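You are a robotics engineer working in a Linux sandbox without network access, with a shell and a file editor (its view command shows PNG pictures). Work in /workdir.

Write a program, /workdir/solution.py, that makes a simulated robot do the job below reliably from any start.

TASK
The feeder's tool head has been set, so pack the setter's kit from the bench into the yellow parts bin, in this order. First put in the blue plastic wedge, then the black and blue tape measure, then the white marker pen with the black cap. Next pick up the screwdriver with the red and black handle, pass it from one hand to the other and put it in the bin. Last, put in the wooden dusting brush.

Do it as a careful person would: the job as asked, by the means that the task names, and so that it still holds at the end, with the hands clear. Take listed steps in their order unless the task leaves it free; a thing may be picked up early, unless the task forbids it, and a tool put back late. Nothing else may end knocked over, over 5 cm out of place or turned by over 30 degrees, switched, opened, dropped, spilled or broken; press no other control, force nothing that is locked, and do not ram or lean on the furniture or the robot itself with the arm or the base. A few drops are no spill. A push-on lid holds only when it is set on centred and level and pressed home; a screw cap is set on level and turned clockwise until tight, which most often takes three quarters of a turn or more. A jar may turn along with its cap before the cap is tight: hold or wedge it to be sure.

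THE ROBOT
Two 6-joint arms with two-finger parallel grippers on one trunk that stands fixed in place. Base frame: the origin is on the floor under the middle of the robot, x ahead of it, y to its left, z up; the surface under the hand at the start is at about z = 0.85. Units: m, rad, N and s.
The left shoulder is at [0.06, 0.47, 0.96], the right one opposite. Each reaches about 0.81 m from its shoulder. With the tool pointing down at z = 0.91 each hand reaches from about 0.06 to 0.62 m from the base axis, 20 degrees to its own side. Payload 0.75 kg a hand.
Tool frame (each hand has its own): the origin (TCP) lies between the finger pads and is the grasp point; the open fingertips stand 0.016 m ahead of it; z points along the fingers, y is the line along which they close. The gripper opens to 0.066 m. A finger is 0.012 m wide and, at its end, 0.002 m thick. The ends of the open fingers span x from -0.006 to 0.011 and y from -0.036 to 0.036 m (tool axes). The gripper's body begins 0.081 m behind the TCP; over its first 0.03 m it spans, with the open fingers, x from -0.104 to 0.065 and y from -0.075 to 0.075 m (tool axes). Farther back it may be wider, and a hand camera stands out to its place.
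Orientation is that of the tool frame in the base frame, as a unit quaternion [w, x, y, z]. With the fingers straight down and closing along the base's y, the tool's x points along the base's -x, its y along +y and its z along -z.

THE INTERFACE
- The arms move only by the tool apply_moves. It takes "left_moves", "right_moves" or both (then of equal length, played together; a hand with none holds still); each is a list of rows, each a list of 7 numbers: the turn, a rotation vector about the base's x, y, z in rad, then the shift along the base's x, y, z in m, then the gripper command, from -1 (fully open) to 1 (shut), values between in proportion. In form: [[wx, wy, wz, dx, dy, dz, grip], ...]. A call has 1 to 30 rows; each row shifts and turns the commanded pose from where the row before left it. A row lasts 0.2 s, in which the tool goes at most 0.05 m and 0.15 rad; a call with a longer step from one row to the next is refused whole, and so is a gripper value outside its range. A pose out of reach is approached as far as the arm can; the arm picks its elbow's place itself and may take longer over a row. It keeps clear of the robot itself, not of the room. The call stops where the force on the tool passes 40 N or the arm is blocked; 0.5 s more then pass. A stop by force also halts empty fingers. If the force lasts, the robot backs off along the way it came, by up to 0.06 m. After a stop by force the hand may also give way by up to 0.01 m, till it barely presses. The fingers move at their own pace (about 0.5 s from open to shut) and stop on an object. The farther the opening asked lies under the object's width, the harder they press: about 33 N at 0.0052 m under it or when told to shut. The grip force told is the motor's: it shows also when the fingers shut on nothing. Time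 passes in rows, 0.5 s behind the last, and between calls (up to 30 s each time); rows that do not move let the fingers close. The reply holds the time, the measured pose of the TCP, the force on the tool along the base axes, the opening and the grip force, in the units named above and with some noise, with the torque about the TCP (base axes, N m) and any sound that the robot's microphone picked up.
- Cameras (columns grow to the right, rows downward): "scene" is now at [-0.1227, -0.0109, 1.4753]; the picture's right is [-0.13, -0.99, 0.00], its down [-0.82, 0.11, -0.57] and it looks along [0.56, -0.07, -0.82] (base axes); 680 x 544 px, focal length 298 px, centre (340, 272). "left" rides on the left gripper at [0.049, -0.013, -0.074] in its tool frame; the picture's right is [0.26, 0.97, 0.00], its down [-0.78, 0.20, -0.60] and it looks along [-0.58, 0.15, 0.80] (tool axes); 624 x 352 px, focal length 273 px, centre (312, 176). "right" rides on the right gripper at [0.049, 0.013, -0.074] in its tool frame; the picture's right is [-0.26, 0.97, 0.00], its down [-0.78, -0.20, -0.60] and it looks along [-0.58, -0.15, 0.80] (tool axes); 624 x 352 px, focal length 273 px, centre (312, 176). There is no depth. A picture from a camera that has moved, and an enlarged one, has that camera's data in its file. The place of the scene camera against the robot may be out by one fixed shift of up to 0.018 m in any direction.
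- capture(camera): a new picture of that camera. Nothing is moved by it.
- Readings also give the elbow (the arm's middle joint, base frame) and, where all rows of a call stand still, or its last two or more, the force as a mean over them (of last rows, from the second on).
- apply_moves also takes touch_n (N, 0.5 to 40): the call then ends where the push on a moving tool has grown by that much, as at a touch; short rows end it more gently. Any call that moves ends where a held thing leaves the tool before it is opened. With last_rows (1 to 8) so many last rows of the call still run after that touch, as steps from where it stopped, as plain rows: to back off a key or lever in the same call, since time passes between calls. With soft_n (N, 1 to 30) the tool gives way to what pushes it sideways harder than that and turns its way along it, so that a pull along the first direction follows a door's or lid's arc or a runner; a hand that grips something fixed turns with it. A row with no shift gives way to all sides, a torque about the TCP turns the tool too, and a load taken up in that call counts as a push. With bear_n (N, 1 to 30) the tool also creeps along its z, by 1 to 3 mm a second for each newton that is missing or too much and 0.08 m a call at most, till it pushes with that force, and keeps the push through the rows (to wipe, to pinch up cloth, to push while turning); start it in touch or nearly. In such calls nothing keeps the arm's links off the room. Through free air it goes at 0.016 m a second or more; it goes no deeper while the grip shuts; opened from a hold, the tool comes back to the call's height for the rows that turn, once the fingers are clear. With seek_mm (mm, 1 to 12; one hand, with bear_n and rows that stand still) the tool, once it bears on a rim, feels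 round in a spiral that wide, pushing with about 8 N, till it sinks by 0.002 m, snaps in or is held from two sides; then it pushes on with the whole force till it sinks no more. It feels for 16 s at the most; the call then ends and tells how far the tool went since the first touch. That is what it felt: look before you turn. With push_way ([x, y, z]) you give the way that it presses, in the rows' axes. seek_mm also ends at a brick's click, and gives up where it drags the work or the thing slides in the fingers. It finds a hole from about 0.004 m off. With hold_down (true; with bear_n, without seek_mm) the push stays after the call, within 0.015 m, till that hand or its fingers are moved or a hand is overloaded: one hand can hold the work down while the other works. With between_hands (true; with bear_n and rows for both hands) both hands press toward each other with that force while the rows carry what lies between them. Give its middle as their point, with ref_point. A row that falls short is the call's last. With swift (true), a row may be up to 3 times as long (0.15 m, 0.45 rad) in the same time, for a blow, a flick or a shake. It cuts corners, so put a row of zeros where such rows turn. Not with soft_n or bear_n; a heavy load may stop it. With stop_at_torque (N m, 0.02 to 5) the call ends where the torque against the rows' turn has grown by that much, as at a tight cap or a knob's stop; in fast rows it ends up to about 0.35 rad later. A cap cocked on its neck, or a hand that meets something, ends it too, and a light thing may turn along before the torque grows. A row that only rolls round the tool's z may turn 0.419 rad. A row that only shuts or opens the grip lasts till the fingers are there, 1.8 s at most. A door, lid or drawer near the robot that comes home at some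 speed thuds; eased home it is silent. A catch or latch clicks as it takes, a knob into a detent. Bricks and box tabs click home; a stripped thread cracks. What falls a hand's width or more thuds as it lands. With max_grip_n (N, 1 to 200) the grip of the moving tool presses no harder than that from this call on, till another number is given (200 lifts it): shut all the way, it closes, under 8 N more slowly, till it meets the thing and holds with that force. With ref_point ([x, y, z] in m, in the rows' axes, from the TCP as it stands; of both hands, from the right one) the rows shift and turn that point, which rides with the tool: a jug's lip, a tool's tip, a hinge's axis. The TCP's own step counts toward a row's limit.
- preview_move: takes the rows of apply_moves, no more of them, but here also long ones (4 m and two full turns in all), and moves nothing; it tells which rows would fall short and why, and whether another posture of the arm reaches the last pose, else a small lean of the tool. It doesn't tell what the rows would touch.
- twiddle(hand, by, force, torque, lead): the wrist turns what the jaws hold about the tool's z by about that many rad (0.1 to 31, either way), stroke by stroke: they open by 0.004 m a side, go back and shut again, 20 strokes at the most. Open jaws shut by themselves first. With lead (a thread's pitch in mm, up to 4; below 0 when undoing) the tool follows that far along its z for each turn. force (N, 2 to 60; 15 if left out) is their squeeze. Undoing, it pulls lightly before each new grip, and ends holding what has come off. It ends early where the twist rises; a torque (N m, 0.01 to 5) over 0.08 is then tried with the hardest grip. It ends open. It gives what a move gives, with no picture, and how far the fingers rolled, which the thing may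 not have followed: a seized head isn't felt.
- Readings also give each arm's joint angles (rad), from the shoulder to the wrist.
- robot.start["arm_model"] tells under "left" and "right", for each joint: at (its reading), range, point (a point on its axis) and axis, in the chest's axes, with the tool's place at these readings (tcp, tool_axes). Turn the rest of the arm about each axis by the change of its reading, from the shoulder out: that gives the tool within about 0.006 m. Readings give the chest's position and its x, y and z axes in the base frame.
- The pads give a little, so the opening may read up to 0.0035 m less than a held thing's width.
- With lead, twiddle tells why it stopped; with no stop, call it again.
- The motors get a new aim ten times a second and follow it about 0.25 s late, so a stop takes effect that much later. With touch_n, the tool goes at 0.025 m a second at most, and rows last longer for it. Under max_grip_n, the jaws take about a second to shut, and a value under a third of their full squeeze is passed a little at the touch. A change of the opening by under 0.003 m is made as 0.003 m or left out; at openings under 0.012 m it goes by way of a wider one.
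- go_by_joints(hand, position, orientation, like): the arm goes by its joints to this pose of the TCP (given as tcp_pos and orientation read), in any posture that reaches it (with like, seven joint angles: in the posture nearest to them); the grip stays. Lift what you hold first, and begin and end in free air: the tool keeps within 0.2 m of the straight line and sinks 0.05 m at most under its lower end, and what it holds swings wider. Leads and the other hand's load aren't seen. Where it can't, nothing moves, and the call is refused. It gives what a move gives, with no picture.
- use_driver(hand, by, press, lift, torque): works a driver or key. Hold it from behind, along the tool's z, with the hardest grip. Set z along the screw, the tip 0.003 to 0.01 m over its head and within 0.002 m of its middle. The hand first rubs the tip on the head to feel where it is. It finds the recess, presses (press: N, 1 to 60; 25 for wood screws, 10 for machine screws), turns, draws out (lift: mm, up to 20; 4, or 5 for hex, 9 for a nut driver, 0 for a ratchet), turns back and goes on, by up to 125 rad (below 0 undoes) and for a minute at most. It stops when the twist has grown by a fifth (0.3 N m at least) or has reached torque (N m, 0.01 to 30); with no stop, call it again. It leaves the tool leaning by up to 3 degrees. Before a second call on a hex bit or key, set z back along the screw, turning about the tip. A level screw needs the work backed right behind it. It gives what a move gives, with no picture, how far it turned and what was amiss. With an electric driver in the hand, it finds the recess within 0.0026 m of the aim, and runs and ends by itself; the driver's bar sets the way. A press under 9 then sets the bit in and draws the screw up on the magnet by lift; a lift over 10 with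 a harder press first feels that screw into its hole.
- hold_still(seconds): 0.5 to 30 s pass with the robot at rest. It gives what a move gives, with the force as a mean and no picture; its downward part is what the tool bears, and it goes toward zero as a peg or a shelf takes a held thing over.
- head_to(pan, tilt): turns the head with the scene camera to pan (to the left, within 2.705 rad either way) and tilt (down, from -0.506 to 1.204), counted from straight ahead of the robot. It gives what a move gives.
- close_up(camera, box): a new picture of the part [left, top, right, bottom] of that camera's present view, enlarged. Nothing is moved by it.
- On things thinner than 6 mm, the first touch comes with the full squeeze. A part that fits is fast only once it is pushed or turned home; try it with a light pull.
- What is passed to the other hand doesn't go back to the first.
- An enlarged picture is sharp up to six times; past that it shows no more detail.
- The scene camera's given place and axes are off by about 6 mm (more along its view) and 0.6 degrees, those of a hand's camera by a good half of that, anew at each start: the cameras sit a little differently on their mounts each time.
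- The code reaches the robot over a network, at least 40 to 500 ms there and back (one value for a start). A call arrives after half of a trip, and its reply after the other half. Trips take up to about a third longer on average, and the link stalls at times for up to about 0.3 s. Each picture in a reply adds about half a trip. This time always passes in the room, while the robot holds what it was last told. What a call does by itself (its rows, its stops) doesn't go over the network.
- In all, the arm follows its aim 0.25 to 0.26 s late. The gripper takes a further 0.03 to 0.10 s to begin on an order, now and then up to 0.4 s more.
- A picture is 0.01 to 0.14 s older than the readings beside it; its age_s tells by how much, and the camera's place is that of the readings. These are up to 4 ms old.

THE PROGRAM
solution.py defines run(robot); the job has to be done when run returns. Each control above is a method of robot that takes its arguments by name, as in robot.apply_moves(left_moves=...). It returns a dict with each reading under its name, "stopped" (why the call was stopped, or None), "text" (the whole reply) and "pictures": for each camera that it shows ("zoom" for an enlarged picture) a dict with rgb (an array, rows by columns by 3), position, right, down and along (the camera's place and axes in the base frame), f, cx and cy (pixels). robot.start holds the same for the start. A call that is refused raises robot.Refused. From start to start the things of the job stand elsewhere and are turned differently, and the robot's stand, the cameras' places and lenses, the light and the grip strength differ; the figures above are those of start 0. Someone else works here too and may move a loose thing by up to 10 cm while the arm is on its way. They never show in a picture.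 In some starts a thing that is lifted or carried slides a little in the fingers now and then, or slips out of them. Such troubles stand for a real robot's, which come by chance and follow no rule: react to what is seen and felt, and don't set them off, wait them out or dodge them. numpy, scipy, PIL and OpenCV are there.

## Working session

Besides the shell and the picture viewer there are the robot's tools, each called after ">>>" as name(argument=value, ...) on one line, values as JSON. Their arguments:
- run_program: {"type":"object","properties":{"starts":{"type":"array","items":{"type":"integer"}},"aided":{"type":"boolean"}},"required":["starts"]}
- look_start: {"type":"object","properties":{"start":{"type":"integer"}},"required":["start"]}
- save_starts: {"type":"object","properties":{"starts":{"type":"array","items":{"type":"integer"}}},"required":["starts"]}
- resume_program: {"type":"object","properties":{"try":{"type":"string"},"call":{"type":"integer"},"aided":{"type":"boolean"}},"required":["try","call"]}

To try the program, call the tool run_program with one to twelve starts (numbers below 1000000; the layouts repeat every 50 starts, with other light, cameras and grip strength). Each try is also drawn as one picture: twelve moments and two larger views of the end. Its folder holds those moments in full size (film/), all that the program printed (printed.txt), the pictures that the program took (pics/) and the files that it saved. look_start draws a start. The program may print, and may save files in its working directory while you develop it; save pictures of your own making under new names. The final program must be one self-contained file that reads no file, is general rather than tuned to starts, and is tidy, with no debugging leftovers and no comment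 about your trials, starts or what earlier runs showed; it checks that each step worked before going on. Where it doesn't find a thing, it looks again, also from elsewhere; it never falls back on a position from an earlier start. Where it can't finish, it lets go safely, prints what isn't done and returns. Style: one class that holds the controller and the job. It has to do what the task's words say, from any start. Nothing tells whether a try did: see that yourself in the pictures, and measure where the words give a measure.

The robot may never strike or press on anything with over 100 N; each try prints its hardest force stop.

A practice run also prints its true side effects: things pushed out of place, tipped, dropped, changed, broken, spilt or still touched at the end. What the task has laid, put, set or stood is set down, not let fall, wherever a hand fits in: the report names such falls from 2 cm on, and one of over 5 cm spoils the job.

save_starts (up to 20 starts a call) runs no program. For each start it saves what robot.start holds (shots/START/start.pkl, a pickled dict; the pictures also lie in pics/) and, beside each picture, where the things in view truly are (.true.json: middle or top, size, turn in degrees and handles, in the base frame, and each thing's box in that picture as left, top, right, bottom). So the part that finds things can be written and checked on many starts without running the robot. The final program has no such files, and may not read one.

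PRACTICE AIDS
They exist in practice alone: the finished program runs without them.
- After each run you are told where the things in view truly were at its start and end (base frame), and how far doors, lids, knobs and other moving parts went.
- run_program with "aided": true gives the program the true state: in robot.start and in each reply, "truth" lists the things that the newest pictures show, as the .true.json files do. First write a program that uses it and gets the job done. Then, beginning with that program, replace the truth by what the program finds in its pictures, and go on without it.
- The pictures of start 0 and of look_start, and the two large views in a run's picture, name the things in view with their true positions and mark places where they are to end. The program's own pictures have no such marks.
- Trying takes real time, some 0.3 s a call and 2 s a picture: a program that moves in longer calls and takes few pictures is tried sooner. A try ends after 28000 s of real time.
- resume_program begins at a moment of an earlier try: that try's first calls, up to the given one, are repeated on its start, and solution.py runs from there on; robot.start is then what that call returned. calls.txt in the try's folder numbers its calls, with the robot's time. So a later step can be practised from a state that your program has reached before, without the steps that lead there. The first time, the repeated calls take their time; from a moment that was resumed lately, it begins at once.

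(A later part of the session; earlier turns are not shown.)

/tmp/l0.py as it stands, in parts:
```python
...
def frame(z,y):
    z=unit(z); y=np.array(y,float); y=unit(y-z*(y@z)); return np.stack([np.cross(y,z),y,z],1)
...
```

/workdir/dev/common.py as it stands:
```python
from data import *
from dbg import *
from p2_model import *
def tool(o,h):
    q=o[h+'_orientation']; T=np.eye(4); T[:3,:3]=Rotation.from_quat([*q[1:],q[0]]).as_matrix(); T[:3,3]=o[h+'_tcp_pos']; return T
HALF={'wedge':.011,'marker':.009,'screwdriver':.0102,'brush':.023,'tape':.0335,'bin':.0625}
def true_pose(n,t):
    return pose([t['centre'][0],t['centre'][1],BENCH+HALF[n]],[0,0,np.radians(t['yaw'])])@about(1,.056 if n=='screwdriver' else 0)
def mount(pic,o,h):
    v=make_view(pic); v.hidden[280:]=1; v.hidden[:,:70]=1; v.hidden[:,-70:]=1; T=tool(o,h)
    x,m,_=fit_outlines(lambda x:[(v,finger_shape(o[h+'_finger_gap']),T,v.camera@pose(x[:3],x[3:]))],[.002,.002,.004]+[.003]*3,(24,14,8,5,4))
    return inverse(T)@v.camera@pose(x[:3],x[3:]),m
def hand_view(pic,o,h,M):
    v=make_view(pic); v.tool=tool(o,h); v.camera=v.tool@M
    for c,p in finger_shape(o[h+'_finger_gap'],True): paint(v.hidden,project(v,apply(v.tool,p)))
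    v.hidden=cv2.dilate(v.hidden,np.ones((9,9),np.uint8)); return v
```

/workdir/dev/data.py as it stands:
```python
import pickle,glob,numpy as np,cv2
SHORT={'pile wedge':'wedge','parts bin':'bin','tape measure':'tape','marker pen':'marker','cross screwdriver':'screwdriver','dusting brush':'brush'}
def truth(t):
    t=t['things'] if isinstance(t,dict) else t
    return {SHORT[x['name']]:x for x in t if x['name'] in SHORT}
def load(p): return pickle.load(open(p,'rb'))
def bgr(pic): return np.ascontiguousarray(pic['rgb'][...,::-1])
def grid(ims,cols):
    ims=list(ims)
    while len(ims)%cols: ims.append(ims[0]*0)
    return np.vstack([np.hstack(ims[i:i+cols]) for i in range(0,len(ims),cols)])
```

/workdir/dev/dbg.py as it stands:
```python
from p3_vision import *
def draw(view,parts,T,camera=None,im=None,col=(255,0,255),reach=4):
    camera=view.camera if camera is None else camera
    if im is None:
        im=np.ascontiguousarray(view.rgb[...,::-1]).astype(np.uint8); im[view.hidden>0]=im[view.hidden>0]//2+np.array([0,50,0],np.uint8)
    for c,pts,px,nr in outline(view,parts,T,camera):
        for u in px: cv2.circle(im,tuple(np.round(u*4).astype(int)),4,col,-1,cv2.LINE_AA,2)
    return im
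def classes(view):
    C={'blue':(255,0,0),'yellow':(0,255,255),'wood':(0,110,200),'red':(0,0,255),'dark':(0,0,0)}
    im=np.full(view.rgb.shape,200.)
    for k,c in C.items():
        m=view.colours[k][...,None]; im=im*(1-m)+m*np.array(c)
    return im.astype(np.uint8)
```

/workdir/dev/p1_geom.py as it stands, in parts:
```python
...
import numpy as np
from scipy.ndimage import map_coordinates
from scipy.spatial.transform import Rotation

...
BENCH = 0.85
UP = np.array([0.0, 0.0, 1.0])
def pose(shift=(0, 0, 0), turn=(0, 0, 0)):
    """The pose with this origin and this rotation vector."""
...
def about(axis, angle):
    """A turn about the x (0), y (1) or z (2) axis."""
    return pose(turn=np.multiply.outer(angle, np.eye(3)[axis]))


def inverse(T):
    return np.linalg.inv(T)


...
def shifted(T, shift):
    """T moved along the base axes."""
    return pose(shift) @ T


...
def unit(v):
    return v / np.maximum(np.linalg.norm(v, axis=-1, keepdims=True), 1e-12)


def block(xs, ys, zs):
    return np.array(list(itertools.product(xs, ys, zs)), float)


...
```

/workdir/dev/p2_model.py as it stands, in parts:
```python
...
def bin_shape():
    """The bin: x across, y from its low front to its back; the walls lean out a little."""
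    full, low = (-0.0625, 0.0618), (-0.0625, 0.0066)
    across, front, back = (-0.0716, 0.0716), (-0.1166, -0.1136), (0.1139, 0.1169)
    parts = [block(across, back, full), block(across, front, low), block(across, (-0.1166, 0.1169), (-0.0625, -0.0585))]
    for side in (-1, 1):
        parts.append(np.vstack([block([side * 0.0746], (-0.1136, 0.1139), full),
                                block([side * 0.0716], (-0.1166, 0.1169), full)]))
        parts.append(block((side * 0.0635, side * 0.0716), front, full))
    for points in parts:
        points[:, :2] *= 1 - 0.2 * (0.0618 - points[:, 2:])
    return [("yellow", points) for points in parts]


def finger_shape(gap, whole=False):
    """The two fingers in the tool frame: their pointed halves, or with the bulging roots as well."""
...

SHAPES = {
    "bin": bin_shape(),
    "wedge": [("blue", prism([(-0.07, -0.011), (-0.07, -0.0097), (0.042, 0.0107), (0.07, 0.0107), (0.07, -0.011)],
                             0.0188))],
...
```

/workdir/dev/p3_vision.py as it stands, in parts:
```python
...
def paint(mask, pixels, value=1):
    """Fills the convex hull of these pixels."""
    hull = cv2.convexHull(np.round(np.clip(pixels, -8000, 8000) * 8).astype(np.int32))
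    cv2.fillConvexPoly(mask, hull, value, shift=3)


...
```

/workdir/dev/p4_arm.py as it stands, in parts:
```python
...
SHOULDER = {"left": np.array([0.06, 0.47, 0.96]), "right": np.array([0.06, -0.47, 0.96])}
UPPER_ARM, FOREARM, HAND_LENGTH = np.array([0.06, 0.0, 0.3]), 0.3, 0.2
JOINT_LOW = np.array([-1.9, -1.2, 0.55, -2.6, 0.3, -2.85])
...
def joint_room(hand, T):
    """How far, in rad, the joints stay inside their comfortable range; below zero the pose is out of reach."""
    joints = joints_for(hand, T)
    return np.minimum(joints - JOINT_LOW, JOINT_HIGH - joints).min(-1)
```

View /workdir/tmp/a.png

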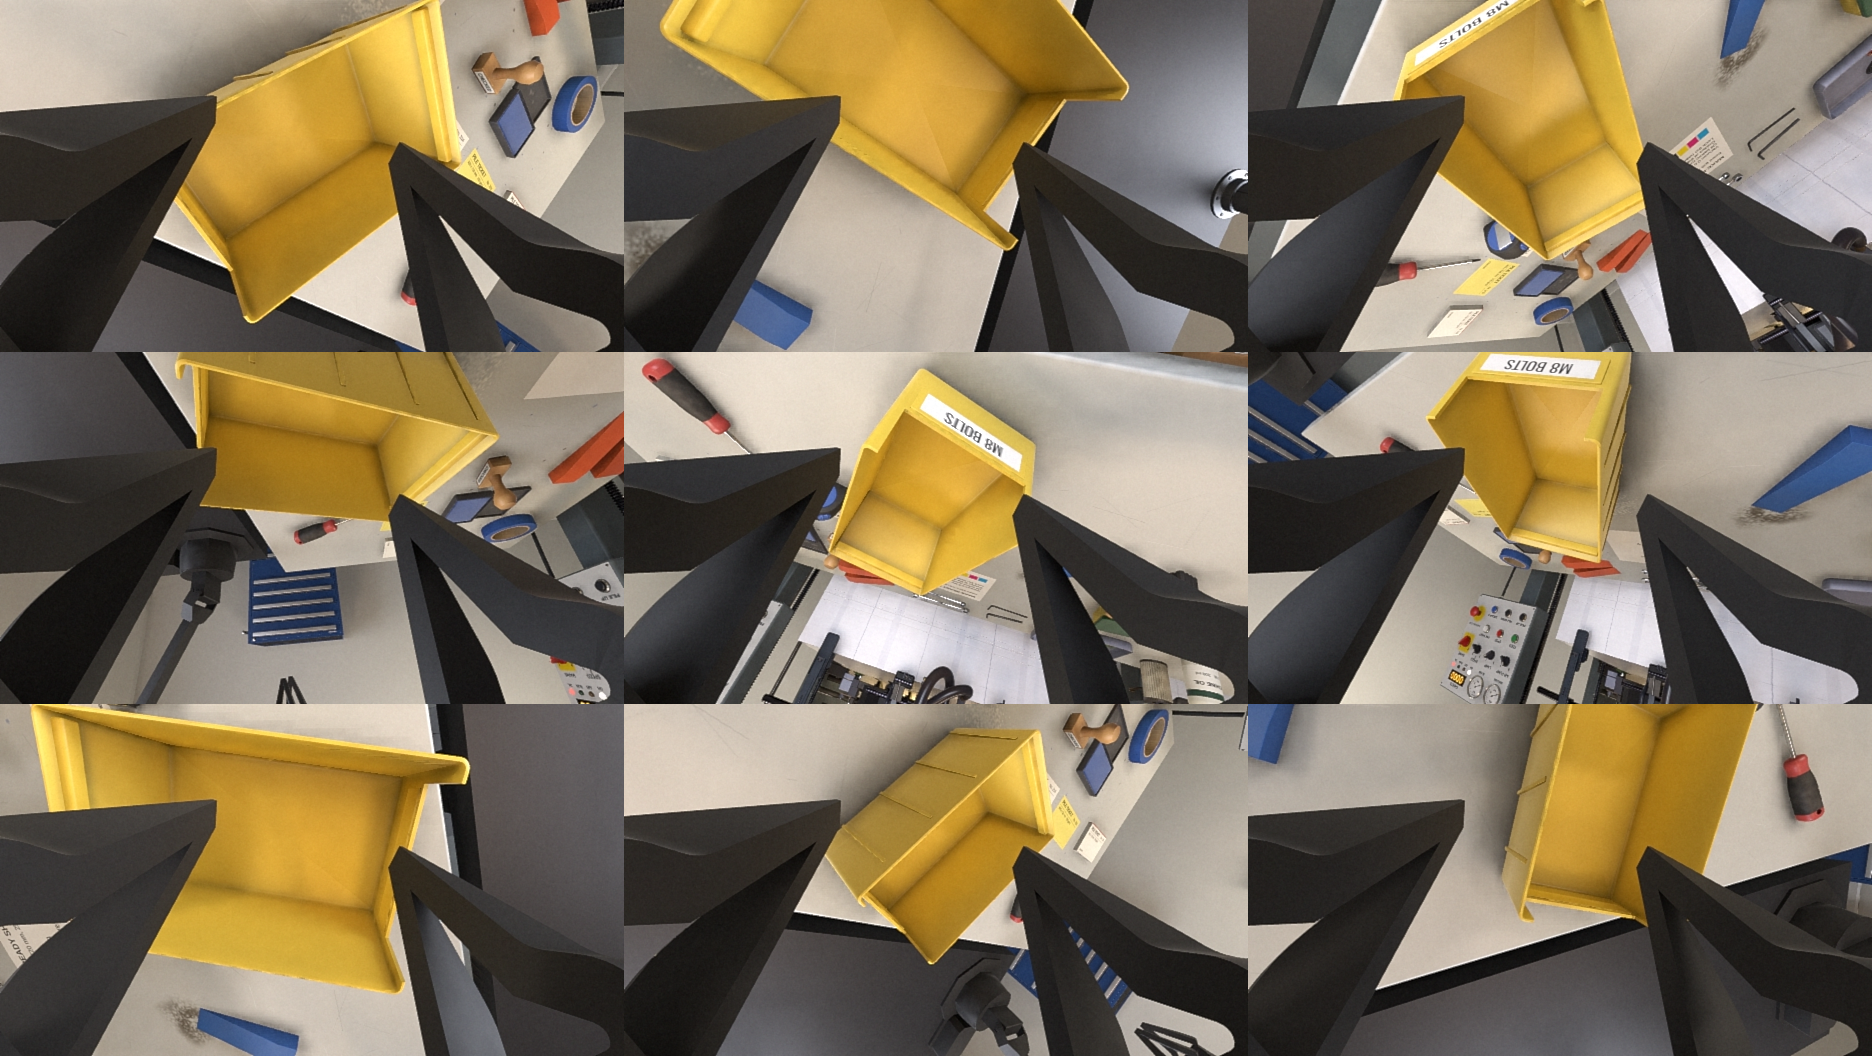

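```bash
cd /workdir/dev; python3 - <<'E'
s=open('p1_geom.py').read()
s=s.replace("from scipy.ndimage import map_coordinates\n","from scipy.spatial import ConvexHull\n")
s+='''

def pivot(T, turn):
    """T turned about its own origin by a rotation vector in base axes."""
    turned = pose(turn=turn) @ T
    turned[..., :3, 3] = T[..., :3, 3]
    return turned


def corners(parts):
    return np.vstack([points for _, points in parts])


def cloud(parts, count):
    """So many points, spread evenly over the corners and edges of a shape."""
    share = np.linspace(0, 1, 25)[:, None, None, None]
    faces = np.vstack([points[ConvexHull(points).simplices] for _, points in parts])
    pool = np.unique(np.round(faces + share * (np.roll(faces, 1, 1) - faces), 4).reshape(-1, 3), axis=0)
    chosen, room = [], np.linalg.norm(pool - pool.mean(0), axis=1)
    for _ in range(count):
        chosen.append(pool[room.argmax()])
        room = np.minimum(room, np.linalg.norm(pool - chosen[-1], axis=1))
    return np.array(chosen)
'''
open('p1_geom.py','w').write(s)
s=open('p2_model.py').read()
s=s.replace("""    parts = [block(across, back, full), block(across, front, low), block(across, (-0.1166, 0.1169), (-0.0625, -0.0585))]
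""","""    parts = [block(across, back, full), block(across, front, low), block(across, (0.106, 0.1169), (0.042, 0.051)),
             block(across, (-0.1166, 0.1169), (-0.0625, -0.0585))]
""")
s=s.replace('''

SHAPES = {''','''

# The rest of the hand in the tool frame: slide rail, motor, the two camera heads with their arms, wrist.
HAND_BODY = [("dark", block(*sides)) for sides in (
    ((-0.02, 0.02), (-0.075, 0.075), (-0.107, -0.081)), ((-0.06, 0.025), (-0.02, 0.02), (-0.135, -0.1)),
    ((0.04, 0.065), (-0.025, 0.025), (-0.093, -0.068)), ((-0.104, -0.06), (-0.022, 0.022), (-0.135, -0.081)),
    ((-0.03, 0.03), (-0.03, 0.03), (-0.23, -0.135)))]

SHAPES = {''')
s+='''

# How each thing is held, in its own frame: the best point, how far along x it may be missed, and the turns about
# x at which the thing can lie. Round things may be gripped from any side.
HOLDS = {
    "wedge": Record(point=(0.03, 0, -0.003), leeway=0.012, rests=(0, 90, 180, 270), round=False),
    "tape": Record(point=(0, 0, 0.003), leeway=0.004, rests=(0, 90, 270), round=False),
    "marker": Record(point=(0, 0, 0), leeway=0.012, rests=(0,), round=True),
    "screwdriver": Record(point=(-0.05, 0, 0), leeway=0.006, rests=(0,), round=True),
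    "brush": Record(point=(0, 0, 0.01), leeway=0.02, rests=(0, 90, 180, 270), round=False),
}
CLOUDS = {name: cloud(SHAPES[name], 110) for name in HOLDS}
FINGER_CLOUD, BODY_CLOUD = cloud(finger_shape(0.02, whole=True)[::2], 70), cloud(HAND_BODY, 260)


def hand_cloud(gap):
    finger = FINGER_CLOUD - [0, gap / 2 - 0.01, 0]
    return np.vstack([finger, finger * [1, -1, 1], BODY_CLOUD])


def resting_poses(name):
    """The ways in which a thing can lie on the bench at the origin, the usual one first."""
    poses = []
    for degrees in HOLDS[name].rests if name in HOLDS else (0,):
        slope = {("screwdriver", 0): 0.056, ("wedge", 180): -0.18}.get((name, degrees), 0.0)
        T = about(1, slope) @ about(0, np.radians(degrees))
        poses.append(shifted(T, UP * (BENCH - apply(T, corners(SHAPES[name]))[:, 2].min())))
    return poses
'''
open('p2_model.py','w').write(s)
s=open('p4_arm.py').read()
s+='''

def within_reach(hand, T):
    """T, leaned about the TCP just so far that the wrist comes within reach."""
    to_shoulder = SHOULDER[hand] - T[..., :3, 3]
    span = np.linalg.norm(to_shoulder, axis=-1, keepdims=True)
    allowed = np.arccos(np.clip((span ** 2 + HAND_LENGTH ** 2 - WRIST_REACH ** 2) / (2 * span * HAND_LENGTH), -1, 1))
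    present = np.arccos(np.clip((-T[..., :3, 2] * to_shoulder / span).sum(-1, keepdims=True), -1, 1))
    return pivot(T, unit(np.cross(to_shoulder, T[..., :3, 2])) * np.maximum(present - allowed, 0))
'''
s=s.replace("UPPER_ARM, FOREARM, HAND_LENGTH = np.array([0.06, 0.0, 0.3]), 0.3, 0.2","UPPER_ARM, FOREARM, HAND_LENGTH, WRIST_REACH = np.array([0.06, 0.0, 0.3]), 0.3, 0.2, 0.592")
open('p4_arm.py','w').write(s)
E
cat > p5_plan.py <<'E'
from p2_model import *
from p4_arm import *
#---8<---


# ---------------------------------------------------------------- planning

GRID, GRID_ORIGIN, GRID_SIZE = 0.002, np.array([-0.1, -0.9]), (900, 600)
DOWN = about(1, np.pi)
FULL_GAP = 0.066
BIN_FLOOR = BENCH + 0.004


def relief(things, margin):
    """A height map of the bench with these (name, pose) things on it, each widened by the margin."""
    heights = np.full(GRID_SIZE, BENCH, np.float32)
    for points in sorted((apply(T, p) for name, T in things for _, p in SHAPES[name]), key=lambda p: p[:, 2].max()):
        paint(heights, (points[:, :2] - GRID_ORIGIN) / GRID, float(points[:, 2].max()))
    size = 2 * round(margin / GRID) + 1
    return cv2.dilate(heights, cv2.getStructuringElement(cv2.MORPH_ELLIPSE, (size, size)))


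def headroom(heights, T, points):
    """How far the points, at the poses T, could sink before they touch the height map."""
    world = T[..., :3, :].astype(np.float32) @ np.vstack([points.T, np.ones(len(points))]).astype(np.float32)
    column, row = (np.clip((world[..., i, :] - GRID_ORIGIN[i]) / GRID + 0.5, 0, GRID_SIZE[1 - i] - 1).astype(np.int32)
                   for i in (0, 1))
    return (world[..., 2, :] - heights[row, column]).min(-1)


def minimise(cost, low, high, rng):
    """An evolutionary search; cost takes one array for each parameter. Returns the best ones and their cost."""
    low, high = np.asarray(low, float), np.asarray(high, float)
    trials = rng.uniform(low, high, (12000, len(low)))
    for step in (0.2, 0.15, 0.1, 0.07, 0.05, 0.03, 0.02, 0.01, 0.0):
        costs = cost(*trials.T)
        best = trials[np.argsort(costs)[:150]]
        children = np.repeat(best, 16, axis=0)
        changes = rng.normal(size=children.shape) * (rng.random(children.shape) < 0.5) * step * (high - low)
        trials = np.vstack([best, np.clip(children + changes, low, high)])
    return best[0], float(costs.min())


def strain(hand, T, rise):
    """A penalty for poses that the arm can't take, or from which it can't rise by so much."""
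    raised = within_reach(hand, shifted(T, rise * UP))
    wrist = np.linalg.norm(T[..., :3, 3] - HAND_LENGTH * T[..., :3, 2] - SHOULDER[hand], axis=-1)
    beyond = np.maximum(wrist - WRIST_REACH, 0) * 10 + np.maximum(-joint_room(hand, T), 0)
    return beyond + np.maximum(-joint_room(hand, raised), 0)


def width_across(name, hold):
    """The width of a thing between the fingers; hold is its pose in the tool frame."""
    points = apply(hold, CLOUDS[name])
    return float(np.ptp(points[:, 1]))


def grasp_poses(name, P, along, pitch, roll, flip):
    """Grasps of a thing that lies at P: the tool's poses, and the thing's pose in the tool once it is gripped."""
    point = apply(P, np.array(HOLDS[name].point) + np.multiply.outer(along, [1, 0, 0]))
    point[..., 2] = np.maximum(point[..., 2] + 0.008, BENCH + 0.0185)
    level = pose(point) @ about(2, np.arctan2(P[1, 0], P[0, 0]))
    hand = about(1, pitch) @ about(2, np.pi * (flip > 0)) @ DOWN
    return level @ about(0, roll) @ hand, inverse(level @ hand) @ P


def grasp_cost(hand, name, heights, gap, G, along, pitch, roll):
    """How awkward these grasps are; from about 0.1 on they can't be made."""
    clash = np.maximum(-0.002 - headroom(heights, G, hand_cloud(gap)), 0)
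    clash += np.maximum(0.012 - headroom(heights, G, BODY_CLOUD), 0)
    awkward = 0.003 * (along / HOLDS[name].leeway) ** 2 + 0.01 * pitch ** 2 + 0.03 * np.abs(roll) + 0.1 * roll ** 2
    return awkward + 10 * clash + strain(hand, G, 0.1)


def placing(hand, name, hold, pit, x, y, yaw, slope, roll):
    """Lowers a held thing into the bin as far as it and the hand go: the tool's poses, and what speaks against them.

    The other parameters give the thing's place and attitude in the bin's frame.
    """
    inner = pose(np.stack([x, y, 0 * x], -1)) @ about(2, yaw) @ about(1, slope) @ about(0, roll)
    P = pit.pose @ inner @ pit.rest
    T = P @ inverse(hold)
    under_thing = headroom(pit.for_thing, P, CLOUDS[name])
    sink = np.minimum(under_thing, headroom(pit.for_hand, T, hand_cloud(pit.gap)) - 0.002)
    T = shifted(T, -np.multiply.outer(sink, UP))
    outside = np.abs(apply(inner @ pit.rest, CLOUDS[name][:24])[..., :2]).max(-2) - [0.066, 0.108]
    height = apply(shifted(P, -np.multiply.outer(sink, UP)), [HOLDS[name].point])[..., 0, 2] - pit.lowest
    cost = height + 0.5 * (under_thing - sink) + 0.01 * slope ** 2 + 0.02 * roll ** 2 * (not HOLDS[name].round)
    cost += pit.sideways * (0.05 - np.abs(x)) + pit.sideways * (0.1 - np.abs(y))
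    return T, cost + 5 * np.maximum(outside, 0).sum(-1) + strain(hand, T, 0.12), height, under_thing - sink


PLACE_LIMITS = np.array([(-0.05, 0.05), (-0.095, 0.095), (-3.3, 3.3), (-0.8, 0.8), (-1.0, 1.0)])
E
cat > t_plan.py <<'E'
from common import *
from p5_plan import *
import p5_plan,time,sys
p5_plan.paint=paint
rng=np.random.default_rng(0)
ARM=dict(wedge='left',tape='right',marker='left',screwdriver='left',brush='left')
def layout(s):
    import json,glob
    T={}
    for f in glob.glob(f'/workdir/shots/{s}/**/*.true.json',recursive=True): T.update(truth(json.load(open(f))))
    return {n:true_pose(n,t) for n,t in T.items()}
if __name__=='__main__':
  for s in map(int,sys.argv[1:]):
    W=layout(s); B=W['bin']; out=[]; inbin=[]
    t0=time.time()
    for n in ARM:
        if n not in W: continue
        h=ARM[n]; P=W.pop(n); rest=resting_poses(n)[0]
        w=width_across(n,np.eye(4))
        others=list(W.items())
        R=rest.copy(); R[:3,3]=0
        pit=Record(pose=B,rest=R,for_thing=relief([('bin',B)]+inbin,0.006),for_hand=relief([('bin',B)]+inbin,0.006),gap=w+.008,lowest=apply(rest,[HOLDS[n].point])[0,2]+.004,sideways=.1*(n in('wedge','tape')))
        H=relief(others,0.006); gap=min(FULL_GAP,w+.03)
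        def ev(a,p,r,f,*pl):
            G,K=grasp_poses(n,P,a,p,r,f)
            cg=grasp_cost(h,n,H,gap,G,a,p,r) if n!='screwdriver' else 0.01*p**2
            return (cg,K)+placing(h,n,K,pit,*pl)
        def cost(*x): e=ev(*x); return e[0]+e[3]
        lim=np.vstack([[(-HOLDS[n].leeway,HOLDS[n].leeway),(-.7,.7),(-.45,.45),(-1,1)],PLACE_LIMITS])
        x,c=minimise(cost,*lim.T,rng)
        cg,K,T,cp,height,gapb=ev(*x[:,None])
        inbin.append((n,shifted(T[0]@K[0],-UP*gapb[0])))
        print('%2d %-11s D%.2f c%3.0f cg%3.0f h%3.0f gap%3.0f | a%3.0f p%3.0f r%3.0f | x%3.0f y%3.0f yaw%4.0f sl%3.0f ro%3.0f tilt%3.0f'%(s,n,np.linalg.norm(B[:2,3]-SHOULDER[h][:2]),c*1e3,cg[0]*1e3,height[0]*1e3,gapb[0]*1e3,x[0]*1e3,*np.degrees(x[1:3]),*x[4:6]*1e3,*np.degrees(x[6:]),np.degrees(np.arccos(-T[0,2,2]))))
    print('   time %.1f'%(time.time()-t0))
E
ls ../shots/0 ../shots/0/pics; python3 t_plan.py 0 1 2 3
```

```text
../shots/0:
pics
start.pkl

../shots/0/pics:
000_left.json
000_left.png
000_left.true.json
000_right.json
000_right.png
000_right.true.json
000_scene.json
000_scene.png
000_scene.true.json
 0 wedge       D0.64 c 47 cg  1 h 30 gap  6 | a -5 p -6 r  1 | x -2 y 29 yaw -49 sl-13 ro -5 tilt 20
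 0 tape        D0.53 c 12 cg  3 h  2 gap  0 | a  1 p 19 r -3 | x-26 y-61 yaw -25 sl -3 ro  1 tilt 16
 0 marker      D0.64 c 56 cg  0 h 56 gap  0 | a -3 p -6 r  0 | x 10 y 36 yaw -44 sl -0 ro-10 tilt 12
 0 screwdriver D0.64 c 68 cg  0 h 66 gap  1 | a -4 p  4 r 26 | x  5 y-27 yaw -53 sl-18 ro-16 tilt 21
 0 brush       D0.64 c 80 cg  4 h 76 gap  0 | a  8 p-28 r  3 | x 12 y 36 yaw -55 sl -2 ro -5 tilt 30
   time 4.7
 1 wedge       D0.60 c 36 cg  1 h 23 gap  0 | a  1 p 13 r  0 | x-11 y-20 yaw -73 sl-13 ro -0 tilt  1
 1 tape        D0.53 c 21 cg  2 h  9 gap  1 | a -2 p-15 r -1 | x 21 y 57 yaw -30 sl 14 ro 14 tilt 14
 1 marker      D0.60 c 53 cg  0 h 53 gap  0 | a -1 p -3 r  0 | x  0 y-51 yaw 140 sl -0 ro  0 tilt  4
 1 screwdriver D0.60 c 66 cg  0 h 65 gap  0 | a -6 p-10 r-24 | x -4 y  5 yaw 124 sl  8 ro -7 tilt  8
 1 brush       D0.60 c 77 cg  1 h 75 gap  0 | a  9 p  3 r -1 | x-36 y-40 yaw  89 sl-11 ro  6 tilt 10
   time 4.5
 2 wedge       D0.59 c 42 cg  5 h 22 gap  0 | a -5 p-15 r  6 | x  4 y-32 yaw -88 sl 32 ro  9 tilt 18
 2 tape        D0.67 c 62 cg  4 h 48 gap  3 | a -0 p-34 r -1 | x-16 y 59 yaw 172 sl-18 ro-10 tilt 54
 2 marker      D0.59 c 76 cg  0 h 76 gap  0 | a -1 p -4 r -0 | x-25 y-40 yaw -97 sl  1 ro  6 tilt  7
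 2 screwdriver D0.59 c 77 cg  0 h 77 gap  0 | a  6 p -1 r 26 | x 36 y -6 yaw  87 sl  1 ro-12 tilt 12
 2 brush       D0.59 c 96 cg  0 h 96 gap  0 | a -0 p -7 r  0 | x-18 y-40 yaw  70 sl  0 ro  3 tilt  7
   time 4.5
 3 wedge       D0.69 c 47 cg  2 h 28 gap  4 | a -4 p-11 r -3 | x-12 y-38 yaw -71 sl 36 ro  9 tilt 26
 3 tape        D0.68 c 54 cg  1 h 39 gap  0 | a -2 p 12 r -0 | x 20 y 44 yaw  -6 sl 14 ro 27 tilt 37
 3 marker      D0.69 c 89 cg  3 h 84 gap  1 | a  1 p 19 r -3 | x 36 y-42 yaw -72 sl 23 ro 27 tilt 50
 3 screwdriver D0.69 c 87 cg  1 h 87 gap  0 | a -5 p-15 r -5 | x-26 y -7 yaw 100 sl -0 ro-20 tilt 25
 3 brush       D0.69 c132 cg 14 h114 gap  0 | a 11 p 36 r-11 | x-39 y  1 yaw -95 sl -5 ro 26 tilt 39
   time 4.7
```

```bash
cd /workdir/dev; python3 - <<'E'
s=open('t_plan.py').read()
s=s.replace("inbin.append((n,shifted(T[0]@K[0],-UP*gapb[0])))","Q=T[0]@K[0]; Q=pose([*Q[:2,3],.004],[0,0,np.arctan2(Q[1,0],Q[0,0])])@rest\n        if n in('wedge','tape'): inbin.append((n,Q))")
s=s.replace("for_thing=relief([('bin',B)]+inbin,0.006),for_hand=relief([('bin',B)]+inbin,0.006)","for_thing=np.maximum(relief([('bin',B)],0.006),relief(inbin,0.0)),for_hand=np.maximum(relief([('bin',B)],0.006),relief(inbin,0.002))")
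s=s.replace("sideways=.1*","sideways=.25*")
open('t_plan.py','w').write(s)
s=open('p5_plan.py').read()
s=s.replace("    return T, cost + 5","    cost += 0.03 * np.abs(np.cos(yaw)) * (name == 'wedge')\n    return T, cost + 5")
open('p5_plan.py','w').write(s)
E
export OMP_NUM_THREADS=1 OPENBLAS_NUM_THREADS=1; python3 t_plan.py 0 1 2 3 4 5 6 7 8 9 > /tmp/a.txt & python3 t_plan.py 10 11 12 13 14 15 16 17 18 19 > /tmp/b.txt; wait; cat /tmp/a.txt /tmp/b.txt | grep -v time
```

```text
 0 wedge       D0.64 c 62 cg  0 h 29 gap  2 | a -2 p -3 r  1 | x -2 y 33 yaw -93 sl-15 ro  4 tilt 19
 0 tape        D0.53 c 18 cg  2 h  2 gap  0 | a  1 p 18 r -1 | x 26 y-66 yaw-184 sl -2 ro  3 tilt 16
 0 marker      D0.64 c 29 cg  1 h 26 gap  3 | a -2 p 20 r  0 | x-26 y-13 yaw  90 sl  2 ro  8 tilt 24
 0 screwdriver D0.64 c 34 cg  1 h 32 gap  0 | a -1 p 17 r -9 | x-18 y -2 yaw-116 sl-20 ro 10 tilt 10
 0 brush       D0.64 c 23 cg  1 h 23 gap  0 | a -7 p -8 r -0 | x -6 y 31 yaw-118 sl  1 ro  4 tilt  9
 1 wedge       D0.60 c 55 cg  4 h 19 gap  0 | a-11 p-19 r -1 | x -5 y-33 yaw -88 sl 29 ro  3 tilt 10
 1 tape        D0.53 c 19 cg  1 h  3 gap  0 | a -1 p-11 r  0 | x-26 y 66 yaw-183 sl  0 ro-16 tilt 19
 1 marker      D0.60 c 22 cg  1 h 22 gap  1 | a -4 p  5 r  0 | x 16 y-34 yaw -95 sl -1 ro -1 tilt  5
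 1 screwdriver D0.60 c 21 cg  0 h 21 gap  0 | a -6 p -4 r 12 | x 20 y -3 yaw  66 sl -0 ro  3 tilt  5
 1 brush       D0.60 c 22 cg  0 h 22 gap  0 | a  2 p  5 r -0 | x -6 y-28 yaw -52 sl -0 ro  1 tilt  5
 2 wedge       D0.59 c 55 cg  7 h 16 gap  1 | a -9 p-15 r  6 | x  1 y 29 yaw -89 sl 22 ro  6 tilt  8
 2 tape        D0.67 c 25 cg  2 h  1 gap  0 | a -1 p-23 r  1 | x -4 y-60 yaw-178 sl  0 ro -1 tilt 23
 2 marker      D0.59 c 26 cg  3 h 24 gap  0 | a -7 p  8 r -2 | x -2 y 24 yaw -80 sl  3 ro  7 tilt 12
 2 screwdriver D0.59 c 29 cg  4 h 24 gap  0 | a  5 p 36 r-24 | x-11 y  6 yaw-121 sl-15 ro -3 tilt 21
 2 brush       D0.59 c 23 cg  1 h 22 gap  0 | a  1 p-17 r  0 | x -6 y 31 yaw  85 sl  0 ro  1 tilt 16
 3 wedge       D0.69 c 72 cg  5 h 29 gap  9 | a -8 p -7 r -5 | x -2 y-24 yaw -88 sl 29 ro  4 tilt 23
 3 tape        D0.68 c 41 cg  3 h 23 gap  0 | a -1 p-25 r  1 | x-10 y-79 yaw-186 sl -4 ro  4 tilt 29
 3 marker      D0.69 c 42 cg  5 h 33 gap  0 | a-12 p-24 r  1 | x -6 y-10 yaw 155 sl 33 ro-33 tilt 30
 3 screwdriver D0.69 c 45 cg  0 h 41 gap  0 | a  6 p -1 r-16 | x 11 y 26 yaw  70 sl-36 ro 10 tilt 38
 3 brush       D0.69 c 41 cg 14 h 26 gap  0 | a -8 p 40 r-11 | x  9 y 13 yaw-121 sl  3 ro -9 tilt 43
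 4 wedge       D0.59 c 62 cg  4 h 26 gap  1 | a 12 p  2 r -2 | x  4 y 28 yaw -90 sl-15 ro -0 tilt 12
 4 tape        D0.59 c 22 cg  2 h  2 gap  0 | a  0 p  5 r  4 | x-25 y-57 yaw-180 sl  1 ro  8 tilt 10
 4 marker      D0.59 c 25 cg  2 h 23 gap  0 | a -9 p -7 r  1 | x -3 y 24 yaw-126 sl  7 ro -1 tilt  1
 4 screwdriver D0.59 c 21 cg  0 h 21 gap  0 | a -2 p -1 r-13 | x 10 y -3 yaw -78 sl -2 ro  2 tilt  4
 4 brush       D0.59 c 22 cg  0 h 22 gap  0 | a -1 p  7 r  0 | x  1 y 31 yaw -36 sl -1 ro -0 tilt  7
 5 wedge       D0.64 c 64 cg  3 h 24 gap 14 | a-10 p  9 r  1 | x -3 y-30 yaw  90 sl 13 ro  8 tilt 23
 5 tape        D0.68 c 40 cg  2 h 13 gap  0 | a -2 p  9 r -2 | x  3 y 57 yaw 182 sl 23 ro -7 tilt 33
 5 marker      D0.64 c 34 cg  3 h 30 gap  0 | a -7 p 13 r  3 | x-13 y-14 yaw  46 sl 12 ro -7 tilt 26
 5 screwdriver D0.64 c 41 cg  4 h 37 gap  0 | a -5 p 35 r -1 | x 14 y-13 yaw  61 sl  3 ro -6 tilt 38
 5 brush       D0.64 c 25 cg  3 h 22 gap  0 | a  5 p 30 r  0 | x  5 y-27 yaw  86 sl  0 ro  1 tilt 30
 6 wedge       D0.61 c 56 cg  0 h 23 gap  8 | a  1 p  8 r  0 | x -7 y-31 yaw -90 sl -8 ro  0 tilt  1
 6 tape        D0.63 c 36 cg  1 h 16 gap  0 | a  1 p 12 r  1 | x-20 y 63 yaw-104 sl-15 ro-11 tilt 11
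 6 marker      D0.61 c 22 cg  1 h 21 gap  0 | a -1 p  1 r  1 | x 16 y-26 yaw -86 sl  2 ro -0 tilt  3
 6 screwdriver D0.61 c 21 cg  0 h 21 gap  0 | a  1 p  1 r 26 | x  9 y -3 yaw  83 sl -2 ro  5 tilt  5
 6 brush       D0.61 c 22 cg  0 h 22 gap  0 | a -6 p -4 r  0 | x  4 y-37 yaw  88 sl  0 ro  2 tilt  5
 7 wedge       D0.58 c 53 cg  6 h 19 gap  1 | a-12 p-28 r -1 | x -9 y-39 yaw  90 sl 28 ro  0 tilt  0
 7 tape        D0.68 c 41 cg  1 h 22 gap  0 | a -1 p -3 r  2 | x  6 y-76 yaw-187 sl-16 ro  1 tilt 19
 7 marker      D0.58 c 23 cg  0 h 22 gap  0 | a  2 p  3 r  1 | x 10 y  8 yaw 101 sl-11 ro -1 tilt  8
 7 screwdriver D0.58 c 19 cg  0 h 19 gap  0 | a -3 p 11 r 18 | x 23 y -4 yaw -69 sl  5 ro  3 tilt 16
 7 brush       D0.58 c 21 cg  1 h 20 gap  0 | a  1 p 19 r  0 | x  4 y 31 yaw-118 sl -8 ro  2 tilt 11
 8 wedge       D0.64 c 67 cg  1 h 33 gap  4 | a  4 p -3 r -2 | x -4 y 30 yaw -91 sl-17 ro  3 tilt 20
 8 tape        D0.53 c 15 cg  0 h  1 gap  0 | a -1 p  2 r -1 | x 26 y-71 yaw 177 sl  0 ro  4 tilt  5
 8 marker      D0.64 c 33 cg  3 h 29 gap  2 | a -3 p 24 r -2 | x  2 y-15 yaw  35 sl-14 ro-24 tilt 24
 8 screwdriver D0.64 c 30 cg  0 h 29 gap  0 | a -4 p  8 r-25 | x -5 y -5 yaw -98 sl-14 ro 10 tilt 11
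 8 brush       D0.64 c 24 cg  2 h 22 gap  0 | a 10 p 15 r  0 | x -4 y 21 yaw  93 sl  0 ro  1 tilt 15
 9 wedge       D0.70 c123 cg  4 h 61 gap  0 | a -7 p  1 r -5 | x 11 y 42 yaw 185 sl-38 ro -3 tilt 37
 9 tape        D0.61 c 29 cg  3 h  4 gap  0 | a -1 p-24 r -2 | x-26 y-53 yaw-157 sl  4 ro 25 tilt 32
 9 marker      D0.70 c 51 cg  2 h 43 gap  1 | a  9 p  7 r  0 | x -5 y 14 yaw-179 sl-44 ro  8 tilt 38
 9 screwdriver D0.70 c 71 cg  2 h 69 gap  0 | a -6 p-26 r  2 | x-34 y -3 yaw-104 sl  6 ro-35 tilt 39
 9 brush       D0.70 c 46 cg  5 h 34 gap  0 | a 13 p  4 r -6 | x -1 y  8 yaw 176 sl-43 ro 11 tilt 40
10 wedge       D0.56 c 53 cg  1 h 24 gap  1 | a  3 p  8 r  1 | x -9 y-33 yaw -90 sl-13 ro  1 tilt  6
10 tape        D0.51 c 20 cg  1 h  2 gap  0 | a -1 p 10 r -0 | x 23 y 65 yaw 182 sl -0 ro-14 tilt 17
10 marker      D0.56 c 21 cg  1 h 21 gap  0 | a  4 p  4 r  0 | x -4 y -8 yaw 144 sl -6 ro -1 tilt  2
10 screwdriver D0.56 c 21 cg  0 h 21 gap  0 | a -1 p  1 r-24 | x-25 y -4 yaw 108 sl -3 ro  4 tilt  4
10 brush       D0.56 c 22 cg  0 h 22 gap  0 | a  2 p -3 r  0 | x -1 y-28 yaw  67 sl  0 ro  0 tilt  3
11 wedge       D0.67 c 84 cg  3 h 48 gap  1 | a  8 p 14 r -2 | x  6 y-33 yaw  95 sl 12 ro -9 tilt 27
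11 tape        D0.53 c 20 cg  1 h  2 gap  0 | a  1 p  6 r  1 | x-25 y 59 yaw 178 sl -0 ro-10 tilt 12
11 marker      D0.67 c 42 cg  2 h 36 gap  0 | a -5 p -9 r -2 | x  1 y -3 yaw-182 sl 37 ro 11 tilt 30
11 screwdriver D0.67 c 57 cg  0 h 56 gap  0 | a  6 p -1 r 16 | x -5 y-21 yaw-119 sl-20 ro 22 tilt 29
11 brush       D0.67 c 27 cg  4 h 23 gap  0 | a -1 p-36 r -0 | x 10 y-22 yaw -64 sl -0 ro -2 tilt 36
12 wedge       D0.53 c 64 cg 11 h 20 gap  1 | a-10 p-30 r  9 | x -7 y-29 yaw  92 sl 31 ro -0 tilt  0
12 tape        D0.65 c 27 cg  2 h  3 gap  0 | a -0 p-24 r -0 | x -6 y 60 yaw   4 sl  2 ro 11 tilt 24
12 marker      D0.53 c 22 cg  0 h 21 gap  0 | a  2 p -1 r -0 | x 16 y-31 yaw -84 sl  2 ro  1 tilt  1
12 screwdriver D0.53 c 21 cg  0 h 21 gap  0 | a -1 p  1 r -7 | x 16 y  2 yaw  69 sl -3 ro  3 tilt  4
12 brush       D0.53 c 22 cg  0 h 22 gap  0 | a  2 p -3 r -0 | x -0 y-15 yaw-130 sl -0 ro -0 tilt  3
13 wedge       D0.71 c127 cg  3 h 88 gap  3 | a  8 p  9 r  2 | x 16 y 27 yaw  91 sl  8 ro-33 tilt 37
13 tape        D0.59 c 15 cg  0 h  0 gap  0 | a -1 p -5 r -0 | x-25 y-67 yaw-182 sl  0 ro  0 tilt  5
13 marker      D0.71 c 55 cg  3 h 45 gap  2 | a 11 p  3 r  1 | x  6 y 19 yaw  -2 sl-44 ro -4 tilt 41
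13 screwdriver D0.71 c 78 cg  0 h 71 gap 13 | a  5 p  3 r-18 | x 11 y -1 yaw-109 sl -0 ro 41 tilt 41
13 brush       D0.71 c 46 cg  6 h 33 gap  0 | a 19 p  4 r  5 | x  2 y 40 yaw  -2 sl-45 ro -2 tilt 41
14 wedge       D0.68 c107 cg  4 h 66 gap  0 | a-11 p 13 r -1 | x 25 y-27 yaw 107 sl 29 ro-14 tilt 45
14 tape        D0.57 c 17 cg  2 h  2 gap  0 | a -2 p 16 r -0 | x-27 y-72 yaw   4 sl -1 ro -8 tilt 17
14 marker      D0.68 c 38 cg  1 h 34 gap  0 | a -5 p -5 r  0 | x  1 y 15 yaw-184 sl 34 ro  5 tilt 29
14 screwdriver D0.68 c 59 cg  0 h 59 gap  0 | a  5 p -6 r  2 | x 22 y -6 yaw -87 sl  1 ro 32 tilt 33
14 brush       D0.68 c 43 cg  3 h 34 gap  2 | a 20 p -3 r  1 | x 22 y 25 yaw -75 sl-27 ro 22 tilt 36
15 wedge       D0.59 c 61 cg  5 h 23 gap  5 | a -9 p-19 r  4 | x -3 y-39 yaw  91 sl 28 ro -3 tilt  9
15 tape        D0.64 c 37 cg  4 h 20 gap  0 | a  3 p 20 r -2 | x 24 y-77 yaw-173 sl -4 ro  0 tilt 15
15 marker      D0.59 c 22 cg  0 h 22 gap  0 | a  1 p -3 r  0 | x-13 y 19 yaw  90 sl  8 ro  1 tilt  5
15 screwdriver D0.59 c 18 cg  2 h 15 gap  0 | a  6 p 23 r  4 | x  5 y -4 yaw -85 sl-23 ro  0 tilt  0
15 brush       D0.59 c 21 cg  0 h 21 gap  0 | a  3 p  1 r -0 | x -9 y 31 yaw -88 sl -5 ro  1 tilt  4
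16 wedge       D0.52 c 82 cg 25 h 20 gap  8 | a-12 p-19 r -8 | x  1 y-29 yaw  92 sl 18 ro -1 tilt  1
16 tape        D0.62 c 32 cg  1 h  8 gap  0 | a -2 p -1 r -1 | x  9 y 55 yaw-177 sl-12 ro -8 tilt 15
16 marker      D0.52 c 22 cg  0 h 21 gap  1 | a -0 p  6 r  0 | x -6 y-32 yaw -40 sl -5 ro -1 tilt  2
16 screwdriver D0.52 c 21 cg  0 h 21 gap  0 | a -0 p  6 r  5 | x-15 y  6 yaw 116 sl -3 ro -2 tilt  4
16 brush       D0.52 c 22 cg  0 h 22 gap  0 | a -2 p -9 r  0 | x -2 y-36 yaw 107 sl  0 ro  0 tilt  9
17 wedge       D0.67 c 82 cg  7 h 33 gap 20 | a-11 p  3 r  6 | x  5 y 21 yaw  93 sl 18 ro -6 tilt 22
17 tape        D0.66 c 27 cg  4 h  5 gap  0 | a  4 p 16 r -0 | x  8 y-68 yaw 180 sl  8 ro  2 tilt 24
17 marker      D0.67 c 41 cg  3 h 34 gap  2 | a -3 p-27 r  1 | x -5 y-19 yaw-152 sl 32 ro 35 tilt 31
17 screwdriver D0.67 c 33 cg  0 h 32 gap  0 | a -3 p  5 r 26 | x -2 y -4 yaw -94 sl-20 ro  9 tilt 17
17 brush       D0.67 c 28 cg  5 h 23 gap  0 | a 10 p 26 r -3 | x 14 y 32 yaw  92 sl -0 ro -4 tilt 27
18 wedge       D0.75 c 77 cg  1 h 35 gap 13 | a -1 p  3 r -2 | x -1 y-38 yaw -84 sl 30 ro 10 tilt 34
18 tape        D0.56 c 21 cg  1 h  2 gap  0 | a -1 p -8 r  0 | x 20 y 60 yaw  19 sl -0 ro 12 tilt 14
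18 marker      D0.75 c 42 cg  2 h 39 gap  0 | a -1 p-23 r  1 | x-20 y-43 yaw 121 sl-16 ro-12 tilt 41
18 screwdriver D0.75 c 35 cg  1 h 33 gap  0 | a  6 p-16 r  0 | x 15 y -7 yaw  78 sl-22 ro  0 tilt 38
18 brush       D0.75 c 30 cg  6 h 24 gap  0 | a 10 p 39 r -0 | x-13 y-39 yaw -68 sl  0 ro  7 tilt 40
19 wedge       D0.58 c 57 cg  4 h 20 gap  1 | a-11 p-25 r  0 | x -6 y-29 yaw  89 sl 31 ro -1 tilt  7
19 tape        D0.70 c 56 cg  5 h 27 gap  1 | a -3 p 28 r  2 | x  8 y 55 yaw  95 sl -4 ro-16 tilt 28
19 marker      D0.58 c 23 cg  1 h 22 gap  0 | a  3 p  5 r  1 | x-24 y-14 yaw  87 sl  0 ro  5 tilt  7
19 screwdriver D0.58 c 28 cg  0 h 27 gap  0 | a -1 p 10 r  3 | x-12 y  0 yaw 109 sl 11 ro  1 tilt 21
19 brush       D0.58 c 25 cg  1 h 24 gap  0 | a -8 p -5 r  0 | x-15 y -4 yaw 117 sl  0 ro  8 tilt 10
```

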